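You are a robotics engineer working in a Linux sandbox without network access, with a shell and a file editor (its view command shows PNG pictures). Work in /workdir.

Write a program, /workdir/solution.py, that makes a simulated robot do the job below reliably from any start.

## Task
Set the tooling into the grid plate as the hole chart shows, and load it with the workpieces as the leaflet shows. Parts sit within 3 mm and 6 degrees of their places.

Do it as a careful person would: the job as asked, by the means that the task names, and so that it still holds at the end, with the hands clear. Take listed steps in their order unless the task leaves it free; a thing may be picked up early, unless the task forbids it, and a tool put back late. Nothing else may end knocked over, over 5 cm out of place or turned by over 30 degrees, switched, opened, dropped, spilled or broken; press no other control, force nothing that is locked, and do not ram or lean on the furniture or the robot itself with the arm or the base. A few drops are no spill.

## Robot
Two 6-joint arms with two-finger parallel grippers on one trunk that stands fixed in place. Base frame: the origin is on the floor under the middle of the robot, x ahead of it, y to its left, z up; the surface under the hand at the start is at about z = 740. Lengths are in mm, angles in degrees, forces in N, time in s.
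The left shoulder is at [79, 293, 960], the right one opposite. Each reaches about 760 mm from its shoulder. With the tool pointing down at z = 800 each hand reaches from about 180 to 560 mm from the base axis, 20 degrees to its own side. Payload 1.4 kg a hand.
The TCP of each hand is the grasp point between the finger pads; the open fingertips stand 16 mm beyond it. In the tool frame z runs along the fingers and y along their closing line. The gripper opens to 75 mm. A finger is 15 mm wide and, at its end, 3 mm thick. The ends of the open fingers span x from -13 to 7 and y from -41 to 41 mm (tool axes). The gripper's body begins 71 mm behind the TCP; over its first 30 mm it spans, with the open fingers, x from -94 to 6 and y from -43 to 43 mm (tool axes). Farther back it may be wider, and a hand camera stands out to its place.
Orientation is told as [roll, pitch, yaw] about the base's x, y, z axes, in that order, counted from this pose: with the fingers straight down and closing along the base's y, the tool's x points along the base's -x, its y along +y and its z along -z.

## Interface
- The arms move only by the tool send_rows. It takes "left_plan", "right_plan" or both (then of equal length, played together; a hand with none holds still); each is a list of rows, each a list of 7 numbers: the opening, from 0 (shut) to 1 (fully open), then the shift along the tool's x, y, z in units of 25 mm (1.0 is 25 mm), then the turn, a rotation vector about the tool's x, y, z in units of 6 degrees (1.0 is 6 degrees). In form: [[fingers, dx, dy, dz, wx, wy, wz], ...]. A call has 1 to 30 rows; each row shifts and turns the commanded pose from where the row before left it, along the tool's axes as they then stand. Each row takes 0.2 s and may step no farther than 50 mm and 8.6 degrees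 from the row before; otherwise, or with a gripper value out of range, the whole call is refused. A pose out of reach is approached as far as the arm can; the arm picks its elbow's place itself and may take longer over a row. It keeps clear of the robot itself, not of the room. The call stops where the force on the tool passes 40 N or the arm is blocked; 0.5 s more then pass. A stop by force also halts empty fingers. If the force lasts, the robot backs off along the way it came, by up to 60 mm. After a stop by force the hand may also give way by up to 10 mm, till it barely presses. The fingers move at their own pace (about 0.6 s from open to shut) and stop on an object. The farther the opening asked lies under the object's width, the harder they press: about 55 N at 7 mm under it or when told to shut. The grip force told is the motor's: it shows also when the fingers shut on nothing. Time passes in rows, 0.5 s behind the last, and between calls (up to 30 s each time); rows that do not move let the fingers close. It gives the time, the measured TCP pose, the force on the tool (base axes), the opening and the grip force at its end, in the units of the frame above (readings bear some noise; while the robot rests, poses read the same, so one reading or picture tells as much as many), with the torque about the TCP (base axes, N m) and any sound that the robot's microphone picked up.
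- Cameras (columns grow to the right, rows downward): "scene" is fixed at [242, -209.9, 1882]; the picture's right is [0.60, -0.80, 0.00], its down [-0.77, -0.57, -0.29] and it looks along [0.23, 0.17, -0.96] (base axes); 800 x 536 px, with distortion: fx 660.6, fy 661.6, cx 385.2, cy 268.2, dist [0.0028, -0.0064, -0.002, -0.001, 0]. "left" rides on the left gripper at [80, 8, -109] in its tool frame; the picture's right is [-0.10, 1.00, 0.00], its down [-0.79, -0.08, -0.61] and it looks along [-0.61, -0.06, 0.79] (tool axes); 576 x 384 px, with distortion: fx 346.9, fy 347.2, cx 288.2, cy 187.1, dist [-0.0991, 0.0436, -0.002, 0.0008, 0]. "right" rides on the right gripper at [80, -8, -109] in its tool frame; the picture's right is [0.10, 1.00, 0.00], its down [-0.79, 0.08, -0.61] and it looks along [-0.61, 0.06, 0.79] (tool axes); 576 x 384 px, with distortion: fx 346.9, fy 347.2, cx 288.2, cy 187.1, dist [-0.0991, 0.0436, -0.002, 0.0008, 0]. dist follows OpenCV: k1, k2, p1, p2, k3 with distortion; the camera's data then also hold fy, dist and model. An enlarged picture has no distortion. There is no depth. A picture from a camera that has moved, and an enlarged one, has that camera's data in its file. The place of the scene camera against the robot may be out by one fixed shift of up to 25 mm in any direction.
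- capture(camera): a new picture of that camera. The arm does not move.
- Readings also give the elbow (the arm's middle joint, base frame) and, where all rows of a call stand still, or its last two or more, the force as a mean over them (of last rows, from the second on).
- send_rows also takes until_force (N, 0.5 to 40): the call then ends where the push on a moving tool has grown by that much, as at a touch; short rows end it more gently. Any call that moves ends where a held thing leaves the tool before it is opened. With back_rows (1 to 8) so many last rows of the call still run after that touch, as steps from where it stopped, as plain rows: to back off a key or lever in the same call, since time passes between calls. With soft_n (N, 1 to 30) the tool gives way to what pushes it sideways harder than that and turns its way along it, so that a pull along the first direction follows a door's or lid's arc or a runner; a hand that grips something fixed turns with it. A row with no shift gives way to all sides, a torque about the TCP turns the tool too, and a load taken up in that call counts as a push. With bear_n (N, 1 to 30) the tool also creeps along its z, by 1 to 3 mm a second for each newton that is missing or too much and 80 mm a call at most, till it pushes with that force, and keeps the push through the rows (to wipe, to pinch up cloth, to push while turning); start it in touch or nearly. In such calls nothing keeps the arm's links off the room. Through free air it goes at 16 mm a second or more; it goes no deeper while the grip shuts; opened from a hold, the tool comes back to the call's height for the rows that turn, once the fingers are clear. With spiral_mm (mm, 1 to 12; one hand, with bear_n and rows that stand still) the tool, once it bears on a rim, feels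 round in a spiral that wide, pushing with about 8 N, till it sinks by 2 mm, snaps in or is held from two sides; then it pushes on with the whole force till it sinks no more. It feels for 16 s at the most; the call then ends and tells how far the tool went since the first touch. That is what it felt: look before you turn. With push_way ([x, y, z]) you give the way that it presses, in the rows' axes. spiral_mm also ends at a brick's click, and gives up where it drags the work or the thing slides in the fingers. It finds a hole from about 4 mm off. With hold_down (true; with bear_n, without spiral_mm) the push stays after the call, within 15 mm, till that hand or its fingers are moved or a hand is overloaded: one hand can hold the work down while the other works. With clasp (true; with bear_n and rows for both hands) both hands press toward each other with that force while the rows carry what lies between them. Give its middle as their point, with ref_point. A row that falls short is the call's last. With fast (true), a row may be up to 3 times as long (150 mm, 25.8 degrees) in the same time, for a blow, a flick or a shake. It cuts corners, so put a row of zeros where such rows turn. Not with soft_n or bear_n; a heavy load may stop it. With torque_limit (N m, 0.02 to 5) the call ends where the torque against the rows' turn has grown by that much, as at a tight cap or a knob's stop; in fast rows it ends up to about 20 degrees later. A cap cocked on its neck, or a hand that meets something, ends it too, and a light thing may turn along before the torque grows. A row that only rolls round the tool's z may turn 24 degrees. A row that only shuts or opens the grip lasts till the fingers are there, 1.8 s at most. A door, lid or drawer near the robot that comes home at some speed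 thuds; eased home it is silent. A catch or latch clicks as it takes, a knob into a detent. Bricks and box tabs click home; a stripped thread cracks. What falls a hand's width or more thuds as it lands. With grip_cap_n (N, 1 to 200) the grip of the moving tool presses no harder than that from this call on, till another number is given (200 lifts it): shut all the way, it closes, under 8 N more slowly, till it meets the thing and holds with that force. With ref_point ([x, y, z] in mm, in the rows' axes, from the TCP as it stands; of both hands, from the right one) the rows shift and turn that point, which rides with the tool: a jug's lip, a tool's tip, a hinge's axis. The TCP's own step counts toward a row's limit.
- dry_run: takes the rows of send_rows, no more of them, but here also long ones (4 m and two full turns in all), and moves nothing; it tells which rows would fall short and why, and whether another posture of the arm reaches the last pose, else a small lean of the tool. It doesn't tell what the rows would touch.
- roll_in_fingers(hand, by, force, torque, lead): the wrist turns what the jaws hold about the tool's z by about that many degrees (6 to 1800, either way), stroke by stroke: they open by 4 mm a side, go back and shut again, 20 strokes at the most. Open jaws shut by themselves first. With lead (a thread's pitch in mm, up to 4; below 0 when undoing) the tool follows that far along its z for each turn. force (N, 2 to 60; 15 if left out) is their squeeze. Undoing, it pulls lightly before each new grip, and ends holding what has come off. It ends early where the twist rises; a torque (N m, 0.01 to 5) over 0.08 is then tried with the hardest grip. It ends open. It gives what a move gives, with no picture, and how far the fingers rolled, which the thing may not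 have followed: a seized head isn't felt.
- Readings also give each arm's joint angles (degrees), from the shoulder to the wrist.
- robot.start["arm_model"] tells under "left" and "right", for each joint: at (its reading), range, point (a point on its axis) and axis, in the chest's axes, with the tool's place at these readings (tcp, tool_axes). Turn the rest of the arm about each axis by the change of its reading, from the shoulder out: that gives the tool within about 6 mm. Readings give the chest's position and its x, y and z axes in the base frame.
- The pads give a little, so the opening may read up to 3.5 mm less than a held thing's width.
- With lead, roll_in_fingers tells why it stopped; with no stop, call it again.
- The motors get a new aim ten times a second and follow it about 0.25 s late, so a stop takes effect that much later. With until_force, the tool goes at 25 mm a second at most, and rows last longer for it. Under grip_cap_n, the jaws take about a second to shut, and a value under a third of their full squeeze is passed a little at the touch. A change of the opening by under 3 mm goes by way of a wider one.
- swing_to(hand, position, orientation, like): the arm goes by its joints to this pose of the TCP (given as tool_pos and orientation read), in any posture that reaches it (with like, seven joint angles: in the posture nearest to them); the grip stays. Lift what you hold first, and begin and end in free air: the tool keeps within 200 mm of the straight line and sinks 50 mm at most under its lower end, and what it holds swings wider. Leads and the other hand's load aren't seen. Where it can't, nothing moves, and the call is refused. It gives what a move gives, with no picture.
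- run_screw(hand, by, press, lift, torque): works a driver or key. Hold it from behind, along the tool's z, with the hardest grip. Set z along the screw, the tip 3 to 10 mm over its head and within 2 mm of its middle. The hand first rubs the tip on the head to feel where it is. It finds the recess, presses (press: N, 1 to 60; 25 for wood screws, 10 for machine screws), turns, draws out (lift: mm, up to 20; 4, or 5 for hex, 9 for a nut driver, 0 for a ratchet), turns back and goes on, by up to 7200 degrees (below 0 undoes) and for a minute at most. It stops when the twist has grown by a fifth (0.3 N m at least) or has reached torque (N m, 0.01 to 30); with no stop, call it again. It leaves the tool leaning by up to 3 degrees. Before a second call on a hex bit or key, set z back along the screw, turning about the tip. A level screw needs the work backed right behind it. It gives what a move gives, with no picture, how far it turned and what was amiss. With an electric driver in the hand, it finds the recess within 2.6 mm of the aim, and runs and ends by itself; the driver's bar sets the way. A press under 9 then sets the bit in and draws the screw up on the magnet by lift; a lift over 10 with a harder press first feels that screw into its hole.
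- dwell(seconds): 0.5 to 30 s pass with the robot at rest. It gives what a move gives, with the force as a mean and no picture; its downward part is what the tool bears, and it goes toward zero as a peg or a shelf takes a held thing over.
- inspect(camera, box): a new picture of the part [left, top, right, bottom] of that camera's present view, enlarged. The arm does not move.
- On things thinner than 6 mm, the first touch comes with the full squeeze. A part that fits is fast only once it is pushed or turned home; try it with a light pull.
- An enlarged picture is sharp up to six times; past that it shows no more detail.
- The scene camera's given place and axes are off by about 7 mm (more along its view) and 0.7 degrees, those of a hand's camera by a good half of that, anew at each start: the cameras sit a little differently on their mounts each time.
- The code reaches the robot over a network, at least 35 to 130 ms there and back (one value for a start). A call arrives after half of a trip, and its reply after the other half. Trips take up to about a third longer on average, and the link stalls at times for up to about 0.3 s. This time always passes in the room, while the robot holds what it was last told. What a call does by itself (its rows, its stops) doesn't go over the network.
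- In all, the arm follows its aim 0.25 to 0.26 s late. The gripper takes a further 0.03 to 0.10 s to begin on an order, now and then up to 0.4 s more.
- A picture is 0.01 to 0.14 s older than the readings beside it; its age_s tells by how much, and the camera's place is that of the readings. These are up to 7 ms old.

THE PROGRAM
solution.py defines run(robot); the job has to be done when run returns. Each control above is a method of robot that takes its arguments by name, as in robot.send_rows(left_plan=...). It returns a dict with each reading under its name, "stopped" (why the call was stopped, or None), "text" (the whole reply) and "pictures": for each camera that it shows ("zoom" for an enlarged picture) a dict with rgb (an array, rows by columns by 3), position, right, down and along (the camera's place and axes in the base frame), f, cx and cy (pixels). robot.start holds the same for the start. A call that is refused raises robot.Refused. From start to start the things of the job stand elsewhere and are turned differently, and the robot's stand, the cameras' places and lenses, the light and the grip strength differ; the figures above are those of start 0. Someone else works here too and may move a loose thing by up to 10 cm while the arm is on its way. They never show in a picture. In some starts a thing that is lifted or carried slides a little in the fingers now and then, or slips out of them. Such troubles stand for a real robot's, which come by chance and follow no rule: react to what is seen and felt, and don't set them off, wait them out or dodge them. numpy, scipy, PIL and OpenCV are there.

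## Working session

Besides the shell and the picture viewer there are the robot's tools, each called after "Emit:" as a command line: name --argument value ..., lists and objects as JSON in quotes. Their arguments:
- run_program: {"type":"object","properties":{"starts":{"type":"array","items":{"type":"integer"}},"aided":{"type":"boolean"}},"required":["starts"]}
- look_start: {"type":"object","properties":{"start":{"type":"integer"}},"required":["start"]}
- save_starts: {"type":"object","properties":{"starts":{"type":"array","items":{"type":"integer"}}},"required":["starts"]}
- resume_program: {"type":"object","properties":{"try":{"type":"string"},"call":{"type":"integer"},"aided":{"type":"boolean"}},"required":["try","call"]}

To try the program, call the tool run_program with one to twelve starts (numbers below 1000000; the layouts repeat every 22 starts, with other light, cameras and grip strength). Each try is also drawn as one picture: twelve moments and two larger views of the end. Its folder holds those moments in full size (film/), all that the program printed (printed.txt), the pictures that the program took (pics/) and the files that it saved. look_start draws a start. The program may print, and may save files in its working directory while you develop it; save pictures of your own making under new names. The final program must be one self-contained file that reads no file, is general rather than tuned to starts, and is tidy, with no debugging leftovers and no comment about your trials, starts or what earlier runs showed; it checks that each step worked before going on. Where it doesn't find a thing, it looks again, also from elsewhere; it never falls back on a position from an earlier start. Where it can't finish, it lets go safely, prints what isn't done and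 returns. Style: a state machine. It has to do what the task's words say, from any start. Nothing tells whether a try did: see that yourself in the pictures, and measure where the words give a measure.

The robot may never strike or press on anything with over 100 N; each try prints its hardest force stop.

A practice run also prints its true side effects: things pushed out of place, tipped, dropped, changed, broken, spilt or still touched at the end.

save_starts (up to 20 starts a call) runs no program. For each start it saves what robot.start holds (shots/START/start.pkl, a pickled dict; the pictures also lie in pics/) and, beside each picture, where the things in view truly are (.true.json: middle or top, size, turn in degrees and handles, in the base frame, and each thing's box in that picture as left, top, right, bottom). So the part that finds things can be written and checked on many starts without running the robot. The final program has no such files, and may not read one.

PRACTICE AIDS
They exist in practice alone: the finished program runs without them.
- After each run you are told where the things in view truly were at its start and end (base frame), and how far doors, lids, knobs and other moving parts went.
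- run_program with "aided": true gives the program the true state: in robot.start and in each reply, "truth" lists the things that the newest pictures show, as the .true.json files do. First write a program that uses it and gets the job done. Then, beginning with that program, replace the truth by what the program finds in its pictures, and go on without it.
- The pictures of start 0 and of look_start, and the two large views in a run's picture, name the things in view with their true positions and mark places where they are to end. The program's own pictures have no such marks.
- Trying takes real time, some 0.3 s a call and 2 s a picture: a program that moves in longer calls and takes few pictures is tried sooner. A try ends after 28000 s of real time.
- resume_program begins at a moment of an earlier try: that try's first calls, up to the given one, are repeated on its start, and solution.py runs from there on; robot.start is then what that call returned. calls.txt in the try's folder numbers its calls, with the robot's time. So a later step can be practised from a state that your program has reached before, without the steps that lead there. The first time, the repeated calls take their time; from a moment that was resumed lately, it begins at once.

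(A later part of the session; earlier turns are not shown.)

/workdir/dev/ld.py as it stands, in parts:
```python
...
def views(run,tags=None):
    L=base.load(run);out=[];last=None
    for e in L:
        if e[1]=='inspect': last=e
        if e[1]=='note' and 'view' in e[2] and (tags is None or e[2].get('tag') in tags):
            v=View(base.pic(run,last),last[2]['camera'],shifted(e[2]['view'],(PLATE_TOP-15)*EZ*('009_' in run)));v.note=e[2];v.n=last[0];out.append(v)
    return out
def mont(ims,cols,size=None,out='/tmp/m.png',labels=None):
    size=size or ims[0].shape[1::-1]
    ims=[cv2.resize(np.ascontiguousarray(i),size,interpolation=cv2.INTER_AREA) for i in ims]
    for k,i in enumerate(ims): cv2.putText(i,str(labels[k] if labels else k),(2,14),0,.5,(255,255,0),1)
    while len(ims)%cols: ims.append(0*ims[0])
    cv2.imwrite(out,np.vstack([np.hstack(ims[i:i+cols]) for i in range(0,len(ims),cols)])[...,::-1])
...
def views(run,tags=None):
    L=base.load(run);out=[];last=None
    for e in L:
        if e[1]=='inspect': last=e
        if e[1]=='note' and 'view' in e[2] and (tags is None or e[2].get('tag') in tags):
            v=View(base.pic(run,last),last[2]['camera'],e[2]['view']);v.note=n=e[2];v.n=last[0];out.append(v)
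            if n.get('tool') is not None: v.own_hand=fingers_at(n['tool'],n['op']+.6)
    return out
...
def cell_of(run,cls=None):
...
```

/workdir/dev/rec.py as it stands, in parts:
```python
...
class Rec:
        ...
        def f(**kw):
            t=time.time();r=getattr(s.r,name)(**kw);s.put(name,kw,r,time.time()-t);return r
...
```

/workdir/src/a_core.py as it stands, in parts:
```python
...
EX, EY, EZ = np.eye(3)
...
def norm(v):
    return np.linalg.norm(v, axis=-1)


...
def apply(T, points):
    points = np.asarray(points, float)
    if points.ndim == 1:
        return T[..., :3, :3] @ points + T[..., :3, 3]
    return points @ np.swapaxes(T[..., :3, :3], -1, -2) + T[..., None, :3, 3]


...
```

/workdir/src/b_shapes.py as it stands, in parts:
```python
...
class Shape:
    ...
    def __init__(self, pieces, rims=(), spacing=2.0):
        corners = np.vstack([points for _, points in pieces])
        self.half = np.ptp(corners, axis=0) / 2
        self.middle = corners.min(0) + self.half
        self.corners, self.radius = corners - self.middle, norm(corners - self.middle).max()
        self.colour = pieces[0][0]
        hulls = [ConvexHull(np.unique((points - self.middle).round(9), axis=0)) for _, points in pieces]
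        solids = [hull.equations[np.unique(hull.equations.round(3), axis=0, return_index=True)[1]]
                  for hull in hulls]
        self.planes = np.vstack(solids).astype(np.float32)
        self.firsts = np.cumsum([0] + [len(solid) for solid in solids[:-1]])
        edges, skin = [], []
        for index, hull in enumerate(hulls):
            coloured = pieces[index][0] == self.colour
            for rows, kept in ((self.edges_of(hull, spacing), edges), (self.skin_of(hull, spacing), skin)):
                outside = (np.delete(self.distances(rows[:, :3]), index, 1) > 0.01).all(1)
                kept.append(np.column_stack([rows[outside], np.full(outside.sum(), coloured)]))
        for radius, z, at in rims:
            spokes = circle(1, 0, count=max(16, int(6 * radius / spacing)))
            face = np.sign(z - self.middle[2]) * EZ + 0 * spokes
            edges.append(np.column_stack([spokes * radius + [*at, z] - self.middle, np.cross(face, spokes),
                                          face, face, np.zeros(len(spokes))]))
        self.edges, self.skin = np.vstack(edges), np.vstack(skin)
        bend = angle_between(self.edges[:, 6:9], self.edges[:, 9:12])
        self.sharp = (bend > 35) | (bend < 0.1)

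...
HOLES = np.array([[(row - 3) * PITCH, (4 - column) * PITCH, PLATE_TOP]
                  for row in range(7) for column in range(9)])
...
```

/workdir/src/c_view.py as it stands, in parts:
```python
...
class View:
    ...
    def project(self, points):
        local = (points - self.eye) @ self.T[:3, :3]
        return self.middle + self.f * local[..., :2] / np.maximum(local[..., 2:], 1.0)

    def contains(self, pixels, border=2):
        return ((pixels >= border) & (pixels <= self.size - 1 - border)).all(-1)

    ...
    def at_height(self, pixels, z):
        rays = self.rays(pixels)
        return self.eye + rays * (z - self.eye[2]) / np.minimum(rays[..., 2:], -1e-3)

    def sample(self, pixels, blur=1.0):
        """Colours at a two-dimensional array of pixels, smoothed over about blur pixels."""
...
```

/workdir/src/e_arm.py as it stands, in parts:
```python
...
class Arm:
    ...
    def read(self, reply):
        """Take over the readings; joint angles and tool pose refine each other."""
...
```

```bash
cd /workdir && cat dev/lab.py dev/ins.py dev/e10.py dev/e8.py
```

```text
def hole(name): return np.array([(int(name[1])-4)*25.,(4-'ABCDEFGHJ'.index(name[0]))*25.,PLATE_TOP])
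def seated(kind,*holes): return pose(p=np.mean([hole(h) for h in holes],0)+(KINDS[kind].shape.middle[2]-PIN)*EZ)
def kind_of(n): return KINDS[{'support stud':'stud','ring mandrel':'mandrel','stepped shaft':'shaft','blank nameplate':'nameplate'}.get(n,n.replace(' bearing',''))]
B=abs(Arm.FRICTION)
class Lab:
    def __init__(s,robot,n=10):
        s.rig=rig=boot(robot,n);s.arms=list(rig.arms.values());F=rig.F;fy=heading(F[:3,0])
        s.fixed=[(PLATE,pose(p=PLATE.middle)),(TOOL_TRAY,pose(p=TOOL_TRAY.middle+272*EY)),(WORK_TRAY,pose(p=WORK_TRAY.middle-272*EY)),(PLATFORM,F@pose(p=[30,0,863]))]+[(CARD,pose(p=CARD.middle+[150,y,0])) for y in(-230,230)]
        s.parts=[]
        for t in REC.truth:
            k=kind_of(t['name']);R=rz(fy+t['yaw']+(90 if k.name!='shaft' else 0))@k.rests[0]
            s.parts.append(dict(k=k,T=pose(R,apply(F,t['centre'])),ok=t.get('tilt',0)<2 or k.name=='shaft',done=False))
    def bodies(s,p=None): return s.fixed+[(o['k'].shape,o['T']) for o in s.parts if o is not p]
    def go(s,a,q,p=None,load=None):
        w=route(a,q,s.bodies(p),load)
        if w is None: print('no route');w=[a.commanded-[0,15,0,0,0,0],q-[0,15,0,0,0,0],q]
        a.move(*w)
    def park(s,o):
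        if abs(o.commanded-o.parked).max()>3: s.go(o,o.parked)
    def measure(s,p):
        a=min(s.arms,key=lambda a:norm(p['T'][:2,3]-a.model.base[:2,3]));s.park(s.rig.other(a))
        X=p['T'][:3,3];az0=heading(X-a.model.base[:3,3]);V=[];a.grip=75
        for az,el in ((az0+np.array([30,15,45,0]),[35,45,55,65]),(az0-np.array([40,25,55,10]),[50,45,40,60,35,70])):
            q=best_look(a,X,az,el,[180,210,240,280],li=(8,0))
            if q is None: continue
            s.go(a,q);v=s.rig.look(a.side,X,p['k'].shape.radius+18);v.doubt=.7;REC.note(view=v.T,tag='part',X=X,k=p['k'].name);V.append(v)
        G=range(-15,16,6)
        f=max((Fit(p['k'].shape,shifted(p['T'],[x,y,0]),spread_of(8,8,1,.3,.3,5),V,s.bodies(p)[6:],reaches=(8,4,2,1)) for x in G for y in G),key=lambda f:f.support)
        print(' measured',p['k'].name,f.T[:3,3],f.T[:3,3]-X,'%.2f'%f.support);p['T']=f.T;return f.support>.5
    def settle(s,a,T,pt,tol,n,bias,axis=None):
        q=a.model.angles(T)
        for it in range(n):
            a.play(a.steps([q+bias])+[q+bias+Arm.FRICTION*(-1)**k*A for k,A in enumerate(np.linspace(1.6,.6,8))]+[q+bias])
            E=apply(a.tool,pt)-apply(T,pt);bias+=(.8 if it==0 else .4)*(q-a.q-a.slack)
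            if (norm(E[:2]) if axis is None else max(abs(E@axis),norm(E[:2])/4))<tol and abs(E[2])<4: break
        return it,E
    def shift(s,a,d,n=None,R=np.eye(3),pt=(0,0,0)):
        T=a.tool;n=n or int(norm(d)/3)+1;c=apply(T,pt);w=turn_vector(R)
        path=a.model.angles(np.array([pose(turn(w*u),c+np.array(d)*u)@shifted(T,-c) for u in np.linspace(0,1,n+1)]));P=list(a.commanded+path[1:]-path[0]);a.play(P+P[-1:])
    def fetch(s,name,G):
        k=KINDS[name]
        def plan(p): return cheapest_legs([Station(k,p['T'],s.arms),Station(k,shifted(G,3*EZ),s.arms)],s.bodies(p))
        C=[(L[0][3].total,i) for i,p in enumerate(s.parts) if p['k'] is k and p['ok'] and not p['done'] and (L:=plan(p))]
        for _,i in sorted(C):
            p=s.parts[i];p['done']=True
            if not s.measure(p) or not (L:=plan(p)): continue
            a,g,s0,s1=L[0];T0,T1=s0.tool(a,g),s1.tool(a,g);w=k.widths[g];s.park(s.rig.other(a))
            print(' ',a.side,'tilt',angle_between(T0[:3,2],-EZ).round(),'q',a.model.angles(T1).round(),'cost %.1f'%s1.total,k.costs[g])
            a.grip=float(open_for(w));s.go(a,a.model.angles(shifted(T0,upward(T0)*HOVER)));a.anchor()
            pt=np.array([0,0,9.]);s.settle(a,shifted(T0,upward(T0)*25),pt,1,3,np.zeros(6))
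            for _ in range(5):
                E=apply(a.tool,pt)-apply(T0,pt)
                if E[2]<1: break
                s.shift(a,-E*[.5,.5,1]+EZ*(3 if E[2]>10 else 0))
            H=inverse(a.tool)@p['T'];a.set_grip(0);print('  at',apply(a.tool,pt)-apply(T0,pt),'opening',a.opening,w)
            a.move(a.model.angles(shifted(T0,EZ*HOVER)),speed=8)
            if a.opening<w-4: continue
            Hn=k.nearest_twin(inverse(k.grasps[g]),H);Hn[[0,2],3]=H[[0,2],3]
            s.go(a,a.model.angles(shifted(T1,EZ*HOVER)),p,(k.shape,Hn));a.anchor();a.move(a.model.angles(shifted(T1,EZ*20)),speed=8)
            s.a,s.p,s.k,s.w,s.H,s.T1,s.G=a,p,k,w,Hn,T1,G;s.inhand();return True
    def inhand(s):
        a,k,H=s.a,s.k,s.H
        v=s.rig.look(a.side,(a.tool@H)[:3,3]-8*EZ,k.shape.radius+14);v.doubt=.05;v.own_hand=fingers_at(a.tool,a.opening+.6);REC.note(view=v.T,tag='held',T=a.tool@H,k=k.name,tool=a.tool,op=a.opening)
        R6=np.kron(np.eye(2),a.tool[:3,:3]);f=Fit(k.shape,a.tool@H,R6@spread_of(2,1,2,.5,3,.5)@R6.T,[v],reaches=(4,2,1))
        s.H=inverse(a.tool)@f.T;print('  in hand',difference(s.H,H),'%.2f'%f.support,a.opening)
        Gt=k.nearest_twin(s.G,s.T1@s.H);s.T=Gt@inverse(s.H);s.pt=apply(inverse(s.T),Gt[:3,3]-EZ*(k.shape.half[2] if k.name!='shaft' else 0))
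    def err(s): return apply(s.a.tool,s.pt)-apply(s.T,s.pt)
    def observer(s,X):
        a=s.a;o=s.rig.other(a);o.grip=75
        az,el,di,li,ro=grid(np.arange(-130,131,10),[12,20,30,40],[200,260,330,400],[12,0],[0,-30,30])
        T=looking_at(o,X,az,el,di,li,ro);q=o.model.angles(T);ok=np.flatnonzero((joint_room(q)>2)&(q[:,2]>-58))
        ok=ok[clearance(o,q[ok],75,s.bodies(s.p),other=a)>20]
        own=heading(X-s.rig.camera_pose(a.side)[:3,3]);cost=di/200+el/40-2*abs(np.sin(np.radians(az-own)))
        for i in ok[np.argsort(cost[ok])]:
            if not hidden_by(fingers_at(shifted(s.T,10*EZ),s.w)+s.bodies(s.p),X+circle(5,3),(T[i]@o.model.mount)[:3,3]).any() and route(o,q[i],s.bodies(s.p)):
                s.go(o,q[i],s.p);o.move(q[i],q[i],q[i]);print('  observer',az[i]-own,el[i],di[i]);return o
    def snap(s,X,tag,**kw):
        for c in s.arms:
            v=s.rig.look(c.side,X+8*EZ,22);REC.note(view=v.T,tag=tag,T=s.a.tool@s.H,k=s.k.name,tool=s.a.tool,op=s.a.opening,E=s.err(),own=c is s.a,**kw)
KJ=np.radians([80,75,80,12,10,10])
class Ins:
    def __init__(s,L,X): s.L=L;s.a=L.a;s.X=X;s.M=np.eye(4)
    def axes(s):
        n=s.a.model.base[:3,:3]@chain(s.a.q)[2][1];n=unit(n*[1,1,0]);return np.array([np.cross(n,EZ),n,EZ])
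    def loc(s): return s.axes()@(apply(s.M@s.a.tool,s.L.pt)-s.X)
    def tilt(s): return s.axes()@(s.M@s.a.tool@s.L.H)[:3,2]*57.3
    def sight(s):
        a,L=s.a,s.L;v=L.rig.look(a.side,s.X,38);v.doubt=.01;T0=pose(p=PLATE.middle)
        f=Fit(PLATE,T0,spread_of(1,1,1,.15,.15,.15),[v],fingers_at(a.tool,a.opening+.6)+[(L.k.shape,a.tool@L.H)],reaches=(4,2,1));s.M=T0@inverse(f.T)
        return s.loc()
    def align(s,lat,tol=.3):
        a=s.a;last=0;log=[]
        for it in range(8):
            e=lat-s.sight()[1];log.append(e)
            if abs(e)<tol: break
            d=np.degrees(e/norm(a.reading[:2,3]));c=a.commanded
            c[0]=c[0]+.8*d if np.sign(d)==last else a.q[0]+np.sign(d)*.3+d
            last=np.sign(d);a.play([(a.commanded+c)/2,c])
        return np.array(log)
    def glide(s,T0,moves,forces,ff=.8,extra=0):
        """moves: rows of u,z,tilt from T0; forces: rows of u,z"""
        a=s.a;u,n,_=s.axes();c=apply(T0,s.L.pt);moves=np.array(moves,float)
        Q=a.model.angles(np.array([pose(turn(n*t),c+u*du+EZ*dz)@shifted(T0,-c) for du,dz,t in moves]))-a.slack
        J=np.degrees(jacobian(a.q,apply(a.reading,s.L.pt))[:3])/1000;F=np.array(forces,float)@np.array([u,EZ])@a.model.base[:3,:3]
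        fr=np.clip((Q[-1]-Q[0])/.2,-1,1)*B*[0,1,1,1,0,0]*ff
        P=Q+F@J/KJ+fr+extra;a.play(a.steps([P[0]])[:-1]+list(P))
def run(robot):
    L=Lab(robot);rng=np.random.default_rng(int(abs(robot.start['left_tool_pos'][0])*10));hn=rng.choice(['E3','D5','F6']);X=hole(hn)
    if not L.fetch('stud',seated('stud',hn)): return
    a=L.a;I=Ins(L,X);ls=np.linspace
    for rep in range(4):
     for tilt,N in itertools.product((0,6,12),(2,5)):
      try:
        u,n,_=I.axes();lat=rng.uniform(-1.2,1.2);c=apply(L.T,L.pt);T=pose(turn(-n*tilt),X+u*5+6*EZ)@shifted(L.T,-c)
        a.move(a.model.angles(shifted(T,12*EZ)),speed=10);a.anchor();L.settle(a,T,L.pt,9,1,np.zeros(6));al=I.align(lat);out=[I.loc()]
        I.glide(a.tool,ls([0,0,0],[5-out[0][0],-out[0][2],0],4),ls([0,0],[0,-1],4));out.append(I.sight());T0=a.tool;d=out[-1]
        I.glide(T0,ls([0,-d[2],0],[-d[0]-3,-d[2],0],10),ls([0,-N],[-.5*N,-N],10));out.append(I.sight());F=I.axes()@a.force;T0=a.tool;d=out[-1];t=I.tilt()[0]
        if norm(d[:2])<1.5:
            I.glide(T0,ls([0,0,0],[0,-3,-t],10),ls([-2,-4],[0,-5],10),extra=Arm.FRICTION*(-1)**np.arange(10)[:,None]);out.append(I.loc());T0=a.tool;t2=I.tilt()[0]
            I.glide(T0,ls([0,0,-t2],[0,-10-out[-1][2],-t2],8),ls([0,-5],[0,-5],8),extra=Arm.FRICTION*(-1)**np.arange(8)[:,None]);out.append(I.loc())
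        REC.note(tag='try',tilt=tilt,N=N,lat=lat,al=al,out=np.array(out),F=F,t=t,q=a.q,end=I.tilt())
        I.glide(a.tool,ls([0,0,0],[0,18-out[-1][2],0],8),np.zeros((8,2)))
      except Stopped as e: print('STOP',e);a.move(a.commanded-[0,5,0,0,0,0])
     L.inhand()
def hole(name): return np.array([(int(name[1])-4)*25.,(4-'ABCDEFGHJ'.index(name[0]))*25.,PLATE_TOP])
def seated(kind,*holes): return pose(p=np.mean([hole(h) for h in holes],0)+(KINDS[kind].shape.middle[2]-PIN)*EZ)
def kind_of(n): return KINDS[{'support stud':'stud','ring mandrel':'mandrel','stepped shaft':'shaft','blank nameplate':'nameplate'}.get(n,n.replace(' bearing',''))]
def run(robot):
    rig=boot(robot,12);arms=list(rig.arms.values());B=abs(Arm.FRICTION)
    F=rig.F;fy=heading(F[:3,0])
    fixed=[(PLATE,pose(p=PLATE.middle)),(TOOL_TRAY,pose(p=TOOL_TRAY.middle+272*EY)),(WORK_TRAY,pose(p=WORK_TRAY.middle-272*EY)),(PLATFORM,F@pose(p=[30,0,863]))]+[(CARD,pose(p=CARD.middle+[150,y,0])) for y in(-230,230)]
    parts=[]
    for t in REC.truth:
        k=kind_of(t['name']);R=rz(fy+t['yaw']+(90 if k.name!='shaft' else 0))@k.rests[0]
        parts.append(dict(k=k,T=pose(R,apply(F,t['centre'])),ok=t.get('tilt',0)<2 or k.name=='shaft',done=False))
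    def bodies(p=None): return fixed+[(o['k'].shape,o['T']) for o in parts if o is not p]
    def go(a,q,p=None,load=None):
        w=route(a,q,bodies(p),load)
        if w is None: print('no route');w=[a.commanded-[0,15,0,0,0,0],q-[0,15,0,0,0,0],q]
        a.move(*w)
    def measure(p):
        a=arms[0] if norm(p['T'][:2,3]-arms[0].model.base[:2,3])<norm(p['T'][:2,3]-arms[1].model.base[:2,3]) else arms[1]
        o=rig.other(a)
        if abs(o.commanded-o.parked).max()>3: go(o,o.parked)
        X=p['T'][:3,3];az0=heading(X-a.model.base[:3,3]);V=[];a.grip=75
        for az,el in ((az0+np.array([30,15,45,0]),[35,45,55,65]),(az0-np.array([40,25,55,10]),[50,45,40,60,35,70])):
            q=best_look(a,X,az,el,[180,210,240,280],li=(8,0))
            if q is None: continue
            go(a,q);v=rig.look(a.side,X,p['k'].shape.radius+12);v.doubt=.7;REC.note(view=v.T,tag='part',X=X,k=p['k'].name);V.append(v)
        f=max((Fit(p['k'].shape,shifted(p['T'],[x,y,0]),spread_of(8,8,1,.3,.3,5),V,bodies(p)[6:],reaches=(8,4,2,1)) for x in(-6,0,6) for y in(-6,0,6)),key=lambda f:f.support)
        print(' measured',p['k'].name,f.T[:3,3],f.T[:3,3]-X,'%.2f'%f.support);p['T']=f.T
    def settle(a,T,pt,tol,n,bias):
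        q=a.model.angles(T);s=np.sign(a.model.angles(shifted(T,-EZ))-q+[1e-3,0,0,0,1e-3,1e-3])
        for it in range(n):
            a.play([q+bias-s*B*2]*2+list(np.linspace(q+bias,q+bias+s*B*.6,3))+[q+bias+s*B*.6])
            E=apply(a.tool,pt)-apply(T,pt);bias+=(.8 if it==0 else .5)*(q-a.q-a.slack)
            if norm(E[:2])<tol and abs(E[2])<2.5: break
        return it,E
    def lower(a,d,n=None):
        T=a.tool;path=a.model.angles(shifted(T,-EZ*np.linspace(0,d,(n or int(abs(d)/3))+2)[:,None]));P=list(a.commanded+path[1:]-path[0]);a.play(P+P[-1:])
    jobs=[('vee block',seated('vee block','A5','A7'),10),('vee block',seated('vee block','D5','D7'),10)]+[('stud',seated('stud',h),10) for h in('A3','D3','A2','D2')]+[('mandrel',seated('mandrel',h),10) for h in('F5','J6')]+[('knob nest',seated('knob nest','F2','J2'),10)]
    jobs+=[('shaft',pose(rx(90),[50,62.5,12+22+8*2**.5]),6),('nameplate',pose(p=[-37.5,62.5,12+26+1.5]),7),('brass ring',pose(p=hole('F5')+19*EZ),12),('black ring',pose(p=hole('J6')+19*EZ),12)]+[(c+' knob',pose(p=[-50,y,36-8+10]),8) for c,y in(('green',-27.5),('blue',-62.5),('orange',-97.5))]
    needs={9:[0,1],10:[2,3,4,5],11:[6],12:[7],13:[8],14:[8],15:[8]};done=set()
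    for j,(name,G,depth) in enumerate(jobs):
      if not set(needs.get(j,[]))<=done: continue
      try:
        k=KINDS[name];t0=time.process_time()
        def plan(p): return cheapest_legs([Station(k,p['T'],arms),Station(k,shifted(G,3*EZ),arms)],bodies(p))
        p=next((p for p in parts if p['k'] is k and p['ok'] and not p['done'] and plan(p)),None)
        print('JOB',name,G[:3,3],'plan %.1f'%(time.process_time()-t0),'t',round(REC.t),'call',REC.n)
        if p is None: continue
        measure(p);L=plan(p);p['done']=True
        if not L: print('no plan');continue
        a,g,s0,s1=L[0];T0,T1=s0.tool(a,g),s1.tool(a,g);w=k.widths[g];o=rig.other(a)
        print(' ',a.side,'tilt',angle_between(T0[:3,2],-EZ).round(),'q',a.model.angles(T0).round(),a.model.angles(T1).round(),'cost %.1f'%s1.total,k.costs[g])
        if abs(o.commanded-o.parked).max()>3: go(o,o.parked)
        a.grip=float(open_for(w));go(a,a.model.angles(shifted(T0,upward(T0)*HOVER)));a.anchor()
        pt=np.array([0,0,9.]);it,E=settle(a,shifted(T0,upward(T0)*22),pt,1,3,np.zeros(6))
        for _ in range(4):
            E=apply(a.tool,pt)-apply(T0,pt)
            if E[2]<1: break
            lower(a,E[2]-(3 if E[2]>10 else 0))
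        print('  at grasp',it,apply(a.tool,pt)-apply(T0,pt),a.force)
        v=rig.look(a.side,p['T'][:3,3],k.shape.radius+8);REC.note(view=v.T,tag='pre',T=p['T'],k=name,tool=a.tool,op=a.opening)
        H=inverse(a.tool)@p['T'];a.set_grip(0);print('  opening',a.opening,w,REC.last[a.side+'_gripper_force'])
        a.move(a.model.angles(shifted(T0,EZ*HOVER)),speed=8)
        Hn=k.nearest_twin(inverse(k.grasps[g]),H);Hn[[0,2],3]=H[[0,2],3];H=Hn
        go(a,a.model.angles(shifted(T1,EZ*HOVER)),p,(k.shape,H));a.anchor();a.move(a.model.angles(shifted(T1,EZ*(depth+10))),speed=8)
        v=rig.look(a.side,(a.tool@H)[:3,3]-8*EZ,k.shape.radius+14);v.doubt=.05;v.own_hand=fingers_at(a.tool,w+.6);REC.note(view=v.T,tag='held',T=a.tool@H,k=name,tool=a.tool,op=a.opening)
        R6=np.kron(np.eye(2),a.tool[:3,:3]);f=Fit(k.shape,a.tool@H,R6@spread_of(2,1,2,.5,3,.5)@R6.T,[v],reaches=(4,2,1))
        H2=inverse(a.tool)@f.T;print('  in hand',difference(H2,H),'%.2f'%f.support,np.sqrt(np.diag(f.spread)),a.opening);H=H2
        Gt=k.nearest_twin(G,T1@H);T=Gt@inverse(H);pt=apply(inverse(T),Gt[:3,3]-EZ*(k.shape.half[2] if name!='shaft' else 0));bias=np.zeros(6)
        for peck,off in enumerate([(0,0),(0,0),(1.5,0),(-1.5,0),(0,1.5),(0,-1.5),(2.5,0),(-2.5,0)]):
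            it,E=settle(a,shifted(T,[*off,depth+5]),pt,.7,4,bias);E0=apply(a.tool,pt)-apply(T,pt)
            lower(a,E0[2]+1);E=apply(a.tool,pt)-apply(T,pt);print('  peck',it,E0,'->',E,a.force,REC.n)
            if E[2]<depth-4: break
            if peck==0 and j%2==0:
                r=rig.call('send_rows',**{a.side+'_plan':[[0,0,0,0,0,0,0]]*3},bear_n=4,spiral_mm=4);E=apply(a.tool,pt)-apply(T,pt)
                print('  spiral',E,a.force,[l for l in r['text'].split('\n') if not l.startswith(('left_','right_','chest'))])
                if E[2]<depth-4: break
                lower(a,-25);a.anchor()
            else: lower(a,-12,1)
        else: print('  FAILED')
        done.add(j);a.set_grip(open_for(w));lower(a,-HOVER-10,5);p['T']=G
        v=rig.look(a.side,G[:3,3],k.shape.radius+14);REC.note(view=v.T,tag='after',T=G,k=name,tool=a.tool,op=a.opening)
      except Stopped as e:
        print('STOP',e);a.set_grip(75);a.move(a.commanded-[0,15,0,0,0,0]);a.anchor()
    for a in arms: go(a,a.parked)
```

View /workdir/start0/pics/000_scene.png

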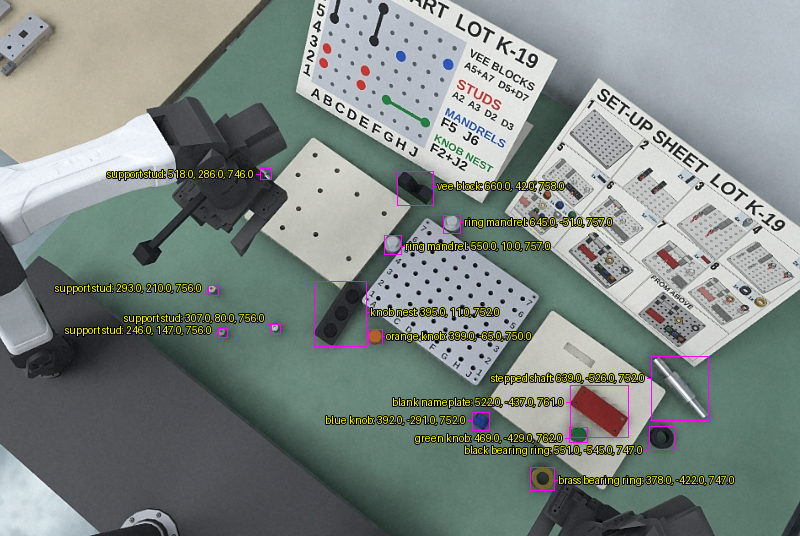

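```bash
cd /workdir && cat dev/base.py | tail -30; ls runs/016_start45 runs/016_start45/pics | head -20; cat > /tmp/t.py <<'E'
import sys;sys.path.insert(0,'/workdir/dev')
from ld import *
V=views('runs/015_start44',('survey',));print(len(V),V[0].size,V[0].f)
mont([v.rgb[::-1,::-1] for v in V[:60]],10,(192,128))
c=cell_of('runs/015_start44');print(c.truth[0]);print([t['name'] for t in c.truth])
E
python /tmp/t.py
```

```text
        except Exception:break
    import glob,os
    fs=sorted((f for f in glob.glob(run+'/pics/*.png') if not os.path.basename(f).startswith('000_')),key=lambda f:int(os.path.basename(f).split('_')[0]))
    ps=[p for e in L[1:] for p in e[3].get('pictures',{}).values()]
    if len(fs)!=len(ps): print('pics',len(fs),len(ps))
    for p,f in zip(ps,fs): p['file']=f
    return L
def pic(run,e,c=None):
    n,name,kw,r,_=e
    c=c or list(r['pictures'])[0];p=dict(r['pictures'][c]);p['rgb']=cv2.imread(p['file'])[...,::-1].copy();return p
class Arm:
    def __init__(s,rb,h): s.rb=rb;s.h=h;s.r=rb.start;s.cmd=rdpose(s.r,h);s.g=1.
    @property
    def T(s): return rdpose(s.r,s.h)
    def go(s,T,step=30,turn=7,hold=0,g=None,frm=None,**kw):
        if g is not None: s.g=g
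        A=s.cmd if frm is None else frm
        w=rvec(A[:3,:3].T@T[:3,:3]);d=T[:3,3]-A[:3,3]
        n=max(1,int(np.ceil(max(np.linalg.norm(d)/step,np.degrees(np.linalg.norm(w))/turn))))
        rows=[];P=A
        for i in range(1,n+1):
            N=pose(A[:3,:3]@rot(w*i/n),A[:3,3]+d*i/n);D=inv(P)@N;P=N
            rows.append([float(x) for x in [s.g,*(D[:3,3]/25),*(np.degrees(rvec(D[:3,:3]))/6)]])
        rows+=[[s.g,0,0,0,0,0,0]]*hold
        for i in range(0,len(rows),30):
            s.r=s.rb.send_rows(**{s.h+'_plan':rows[i:i+30]},**kw)
            if s.r['stopped']: print('STOP',s.r['stopped']);break
        s.cmd=T
        return s.r
    def err(s): return np.r_[s.T[:3,3]-s.cmd[:3,3],np.degrees(rvec(s.T[:3,:3]@s.cmd[:3,:3].T))]
runs/016_start45:
calls.txt
film
film.png
log.pkl
pics
printed.txt
solution.py

runs/016_start45/pics:
000_left.json
000_left.png
000_right.json
000_right.png
000_scene.json
000_scene.png
004_zoom.json
004_zoom.png
007_zoom.json
007_zoom.png
60 [576 384] 629.5
{'name': 'vee block', 'centre': [453.0, 326.0, 758.0], 'size': [20.0, 66.0, 36.0], 'yaw': 84.0, 'tilt': 0, 'foot_top_z': [740.0, 776.0]}
['vee block', 'vee block', 'stepped shaft', 'support stud', 'support stud', 'support stud', 'support stud', 'blank nameplate', 'ring mandrel', 'brass bearing ring', 'ring mandrel', 'black bearing ring', 'knob nest', 'green knob', 'blue knob', 'orange knob']
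```

View /tmp/m.png

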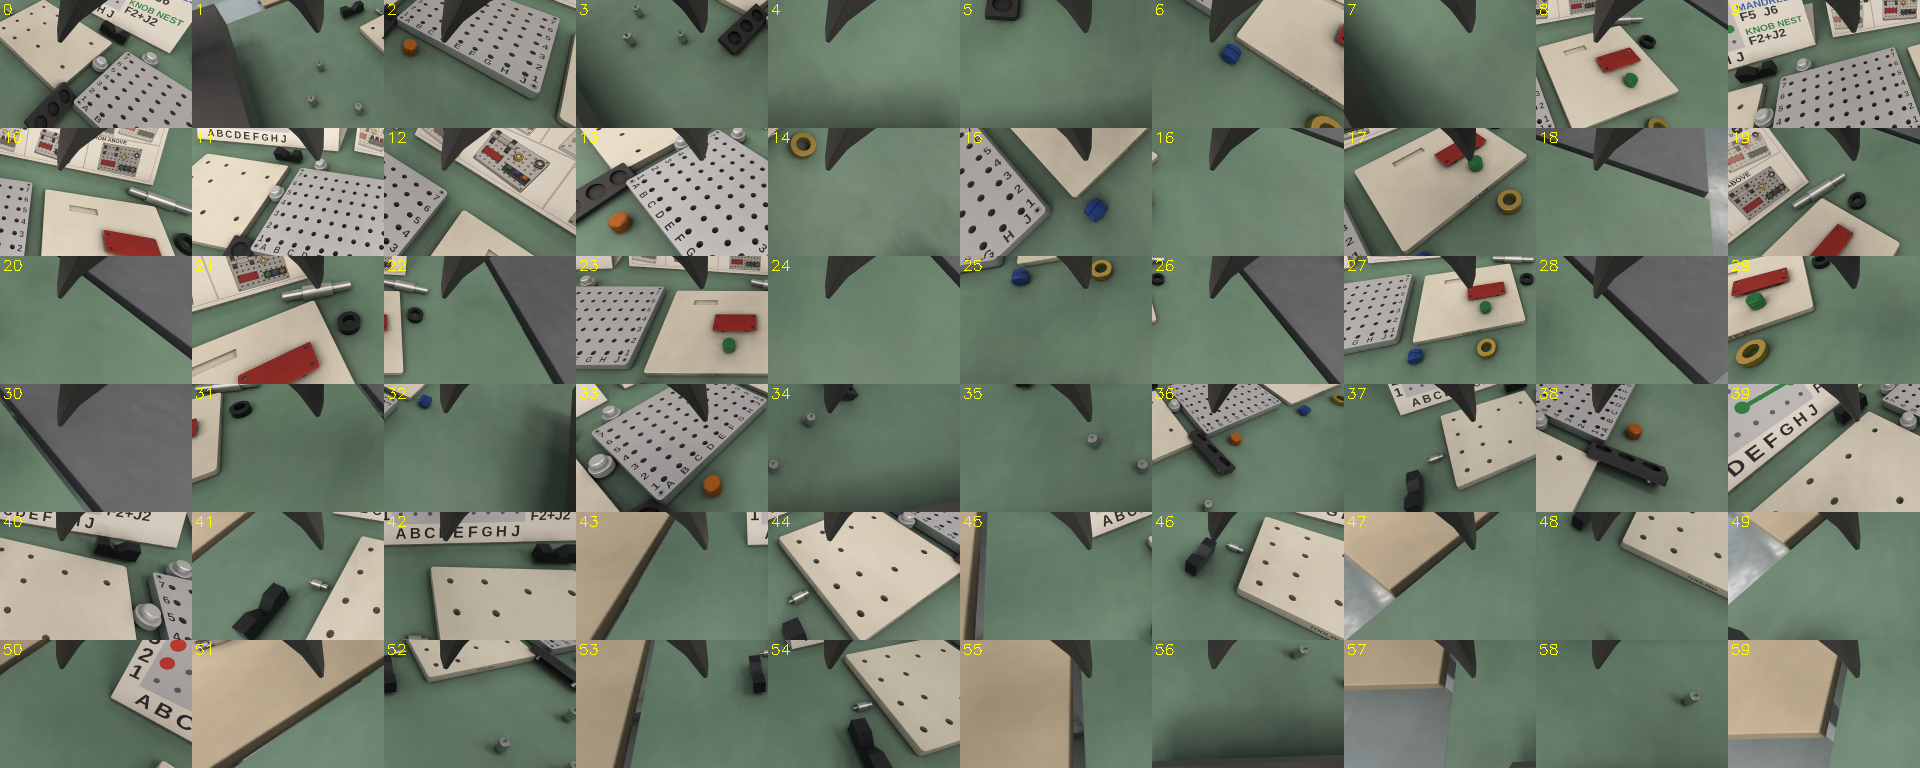

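```bash
cd /workdir && cat > /tmp/t.py <<'E'
import sys,glob;sys.path.insert(0,'/workdir/dev')
from ld import *
for run in sorted(glob.glob('runs/01[56]_*')):
    V=views(run,('survey',));out=[]
    for cam in('left','right'):
        W=[];M=[]
        for v in V:
            if v.camera!=cam: continue
            px=np.stack(np.meshgrid(np.arange(4,576,8),np.arange(4,250,8)),-1).astype(float);c=v.sample(px,2);P=v.at_height(px,14)
            tr=(abs(P[...,0])<70)&(abs(abs(P[...,1])-272)<85);mt=(P[...,0]<-130)&(P[...,0]>-280)&(abs(P[...,1])<600)
            if tr.sum()>100: W.append(np.median(c[tr],0))
            if mt.sum()>200: M.append(np.median(c[mt],0))
        for A in (W,M):
            if not A: out.append('-');continue
            A=np.log(np.array(A));f=np.c_[A[:,1],A[:,0]-A[:,1],A[:,2]-A[:,1]]
            out.append('%3d %5.2f %5.2f (%.2f %.3f %.3f)'%(np.exp(f[:,0].mean()),*f[:,1:].mean(0),*f.std(0)))
    print(run[-2:],' | '.join(out))
E
python /tmp/t.py
```

```text
44 187  0.05 -0.10 (0.05 0.002 0.003) | 121 -0.20 -0.17 (0.06 0.011 0.006) | 184  0.06 -0.11 (0.08 0.004 0.003) | 123 -0.19 -0.18 (0.07 0.013 0.007)
45 200  0.01 -0.03 (0.06 0.003 0.002) | 130 -0.25 -0.09 (0.02 0.011 0.004) | 164 -0.02 -0.05 (0.05 0.002 0.002) | 110 -0.28 -0.10 (0.07 0.011 0.006)
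47 185 -0.02 -0.06 (0.07 0.002 0.003) | 110 -0.29 -0.12 (0.08 0.010 0.006) | 207  0.01 -0.08 (0.06 0.003 0.003) | 141 -0.24 -0.14 (0.05 0.012 0.008)
48 160 -0.03 -0.05 (0.05 0.003 0.002) | 101 -0.30 -0.11 (0.08 0.013 0.006) | 176  0.00 -0.06 (0.08 0.003 0.003) | 114 -0.26 -0.12 (0.07 0.010 0.007)
50 168  0.02 -0.04 (0.27 0.002 0.003) | 122 -0.24 -0.09 (0.05 0.010 0.005) | 120  0.05 -0.06 (0.19 0.072 0.005) |  85 -0.24 -0.12 (0.09 0.011 0.006)
51 175 -0.01  0.00 (0.05 0.003 0.003) | 116 -0.28 -0.05 (0.06 0.009 0.004) | 159  0.00 -0.00 (0.09 0.004 0.003) | 104 -0.27 -0.06 (0.06 0.012 0.006)
52 209  0.01  0.00 (0.04 0.003 0.002) | 136 -0.26 -0.05 (0.05 0.010 0.004) | 197 -0.00 -0.03 (0.09 0.001 0.002) | 142 -0.27 -0.08 (0.08 0.010 0.008)
55 234  0.01 -0.06 (0.04 0.002 0.003) | 164 -0.22 -0.12 (0.09 0.015 0.008) | 211  0.05 -0.07 (0.19 0.095 0.008) | 154 -0.21 -0.13 (0.08 0.010 0.005)
57 233 -0.04 -0.02 (0.06 0.013 0.009) | 172 -0.29 -0.07 (0.08 0.015 0.005) | 204  0.00 -0.00 (0.04 0.003 0.003) | 149 -0.25 -0.05 (0.12 0.013 0.006)
61 217  0.02 -0.07 (0.04 0.002 0.001) | 131 -0.22 -0.12 (0.22 0.053 0.040) | 180  0.06 -0.13 (0.30 0.179 0.199) | 139 -0.27 -0.10 (0.07 0.014 0.007)
62 167 -0.01 -0.03 (0.38 0.015 0.034) | 130 -0.27 -0.09 (0.05 0.013 0.007) | 186 -0.04 -0.03 (0.06 0.003 0.002) | 131 -0.31 -0.08 (0.06 0.010 0.005)
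63 180  0.05 -0.05 (0.04 0.002 0.002) | 113 -0.21 -0.11 (0.05 0.008 0.006) | 196  0.01 -0.03 (0.11 0.002 0.004) | 146 -0.24 -0.09 (0.06 0.010 0.007)
65 198  0.01 -0.05 (0.05 0.002 0.003) | 124 -0.25 -0.11 (0.08 0.009 0.006) | 152  0.20 -0.04 (0.52 0.374 0.014) | 123 -0.21 -0.10 (0.07 0.010 0.007)
```

```bash
cd /workdir && cat > /tmp/t.py <<'E'
import sys,glob;sys.path.insert(0,'/workdir/dev')
from ld import *
V=views('runs/015_start44',('survey',));ims=[]
for k in (3,0,8,21,41,33):
    v=V[k];a=np.log(cv2.pyrDown(v.rgb).astype(np.float32)+3);u=a[...,0]-a[...,1]+.195;w=a[...,2]-a[...,1]+.175
    g=lambda x:np.repeat(np.clip(128+x*400,0,255).astype(np.uint8)[...,None],3,2)
    ims+=[v.rgb,g(u),g(w)]
mont([i[::-1,::-1] for i in ims],6,(330,220))
E
python /tmp/t.py
```

```text
(no output)
```

View /tmp/m.png

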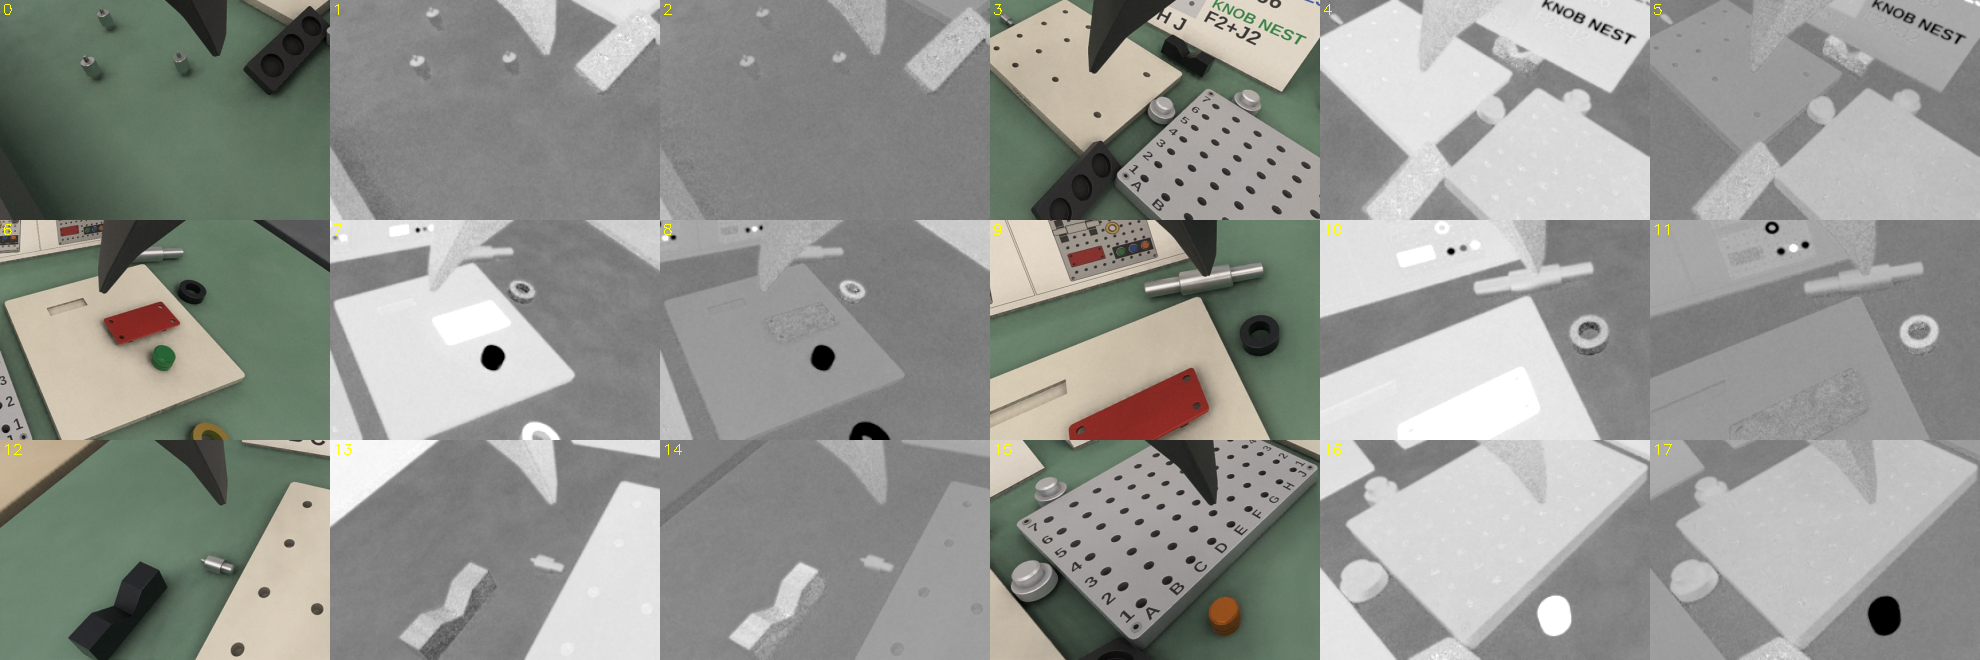

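```bash
cd /workdir && python - <<'E'
import re
s=open('src/b_shapes.py').read()
s=s.replace("""        hulls = [ConvexHull(np.unique((points - self.middle).round(9), axis=0)) for _, points in pieces]
""","""        self.pieces = [np.unique((points - self.middle).round(9), axis=0) for _, points in pieces]
        hulls = [ConvexHull(points) for points in self.pieces]
""")
open('src/b_shapes.py','w').write(s)
E
cat > /tmp/t.py <<'E'
import sys,glob;sys.path.insert(0,'/workdir/dev')
from ld import *
res={}
for run in sorted(glob.glob('runs/01[56]_*')):
    V=views(run,('survey',));c=cell_of(run)
    for cam in('left','right'):
        P=(HOLES+[12.5,12.5,0])[(HOLES[:,0]<70)&(HOLES[:,1]<90)]
        S=np.vstack([v.sample(v.project(P)[None],2)[0][v.contains(v.project(P))] for v in V if v.camera==cam])
        if len(S)<20: continue
        b=np.log(np.median(S,0)+3)
        for t in c.truth:
            n=t['name']
            X=apply(c.trunk,np.array(t['centre'])-740*EZ)
            for v in V:
                p=v.project(X)
                if v.camera!=cam or not v.contains(p,40): continue
                x,y=p.astype(int);a=np.log(cv2.blur(v.rgb[y-36:y+36,x-36:x+36],(3,3)).astype(np.float32)+3).reshape(-1,3)-b
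                f=np.c_[a[:,0]-a[:,1],a[:,2]-a[:,1],np.exp(a.max(1))]
                if n.split()[0] in('green','blue','orange','brass','blank'): m=norm(f[:,:2])>.55
                elif n.split()[0] in('vee','knob','black'): m=f[:,2]<.4
                else: continue
                if m.sum()>100: res.setdefault(n,[]).append(f[m][::10])
for n,f in res.items():
    f=np.vstack(f);print(n,*np.percentile(f,[10,50,90],axis=0).T)
E
python /tmp/t.py
```

```text
vee block [-0.32 -0.09 -0.02] [-0.14 -0.01  0.08] [0.13 0.24 0.33]
knob nest [-0.15 -0.01  0.02] [-0.08  0.01  0.04] [0.17 0.3  0.36]
blue knob [-0.71 -0.51 -0.43] [0.49 0.61 0.65] [0.39 0.66 0.78]
orange knob [0.42 0.56 0.6 ] [-1.05 -0.89 -0.68] [0.45 0.84 0.97]
blank nameplate [1.03 1.11 1.16] [-0.12 -0.09 -0.06] [0.71 0.78 0.85]
brass bearing ring [-0.03  0.18  0.22] [-0.92 -0.72 -0.63] [0.35 0.79 0.99]
black bearing ring [-0.31 -0.06 -0.  ] [-0.14 -0.02  0.07] [0.12 0.25 0.33]
green knob [-1.07 -0.89 -0.65] [-0.63 -0.54 -0.44] [0.35 0.56 0.67]
```

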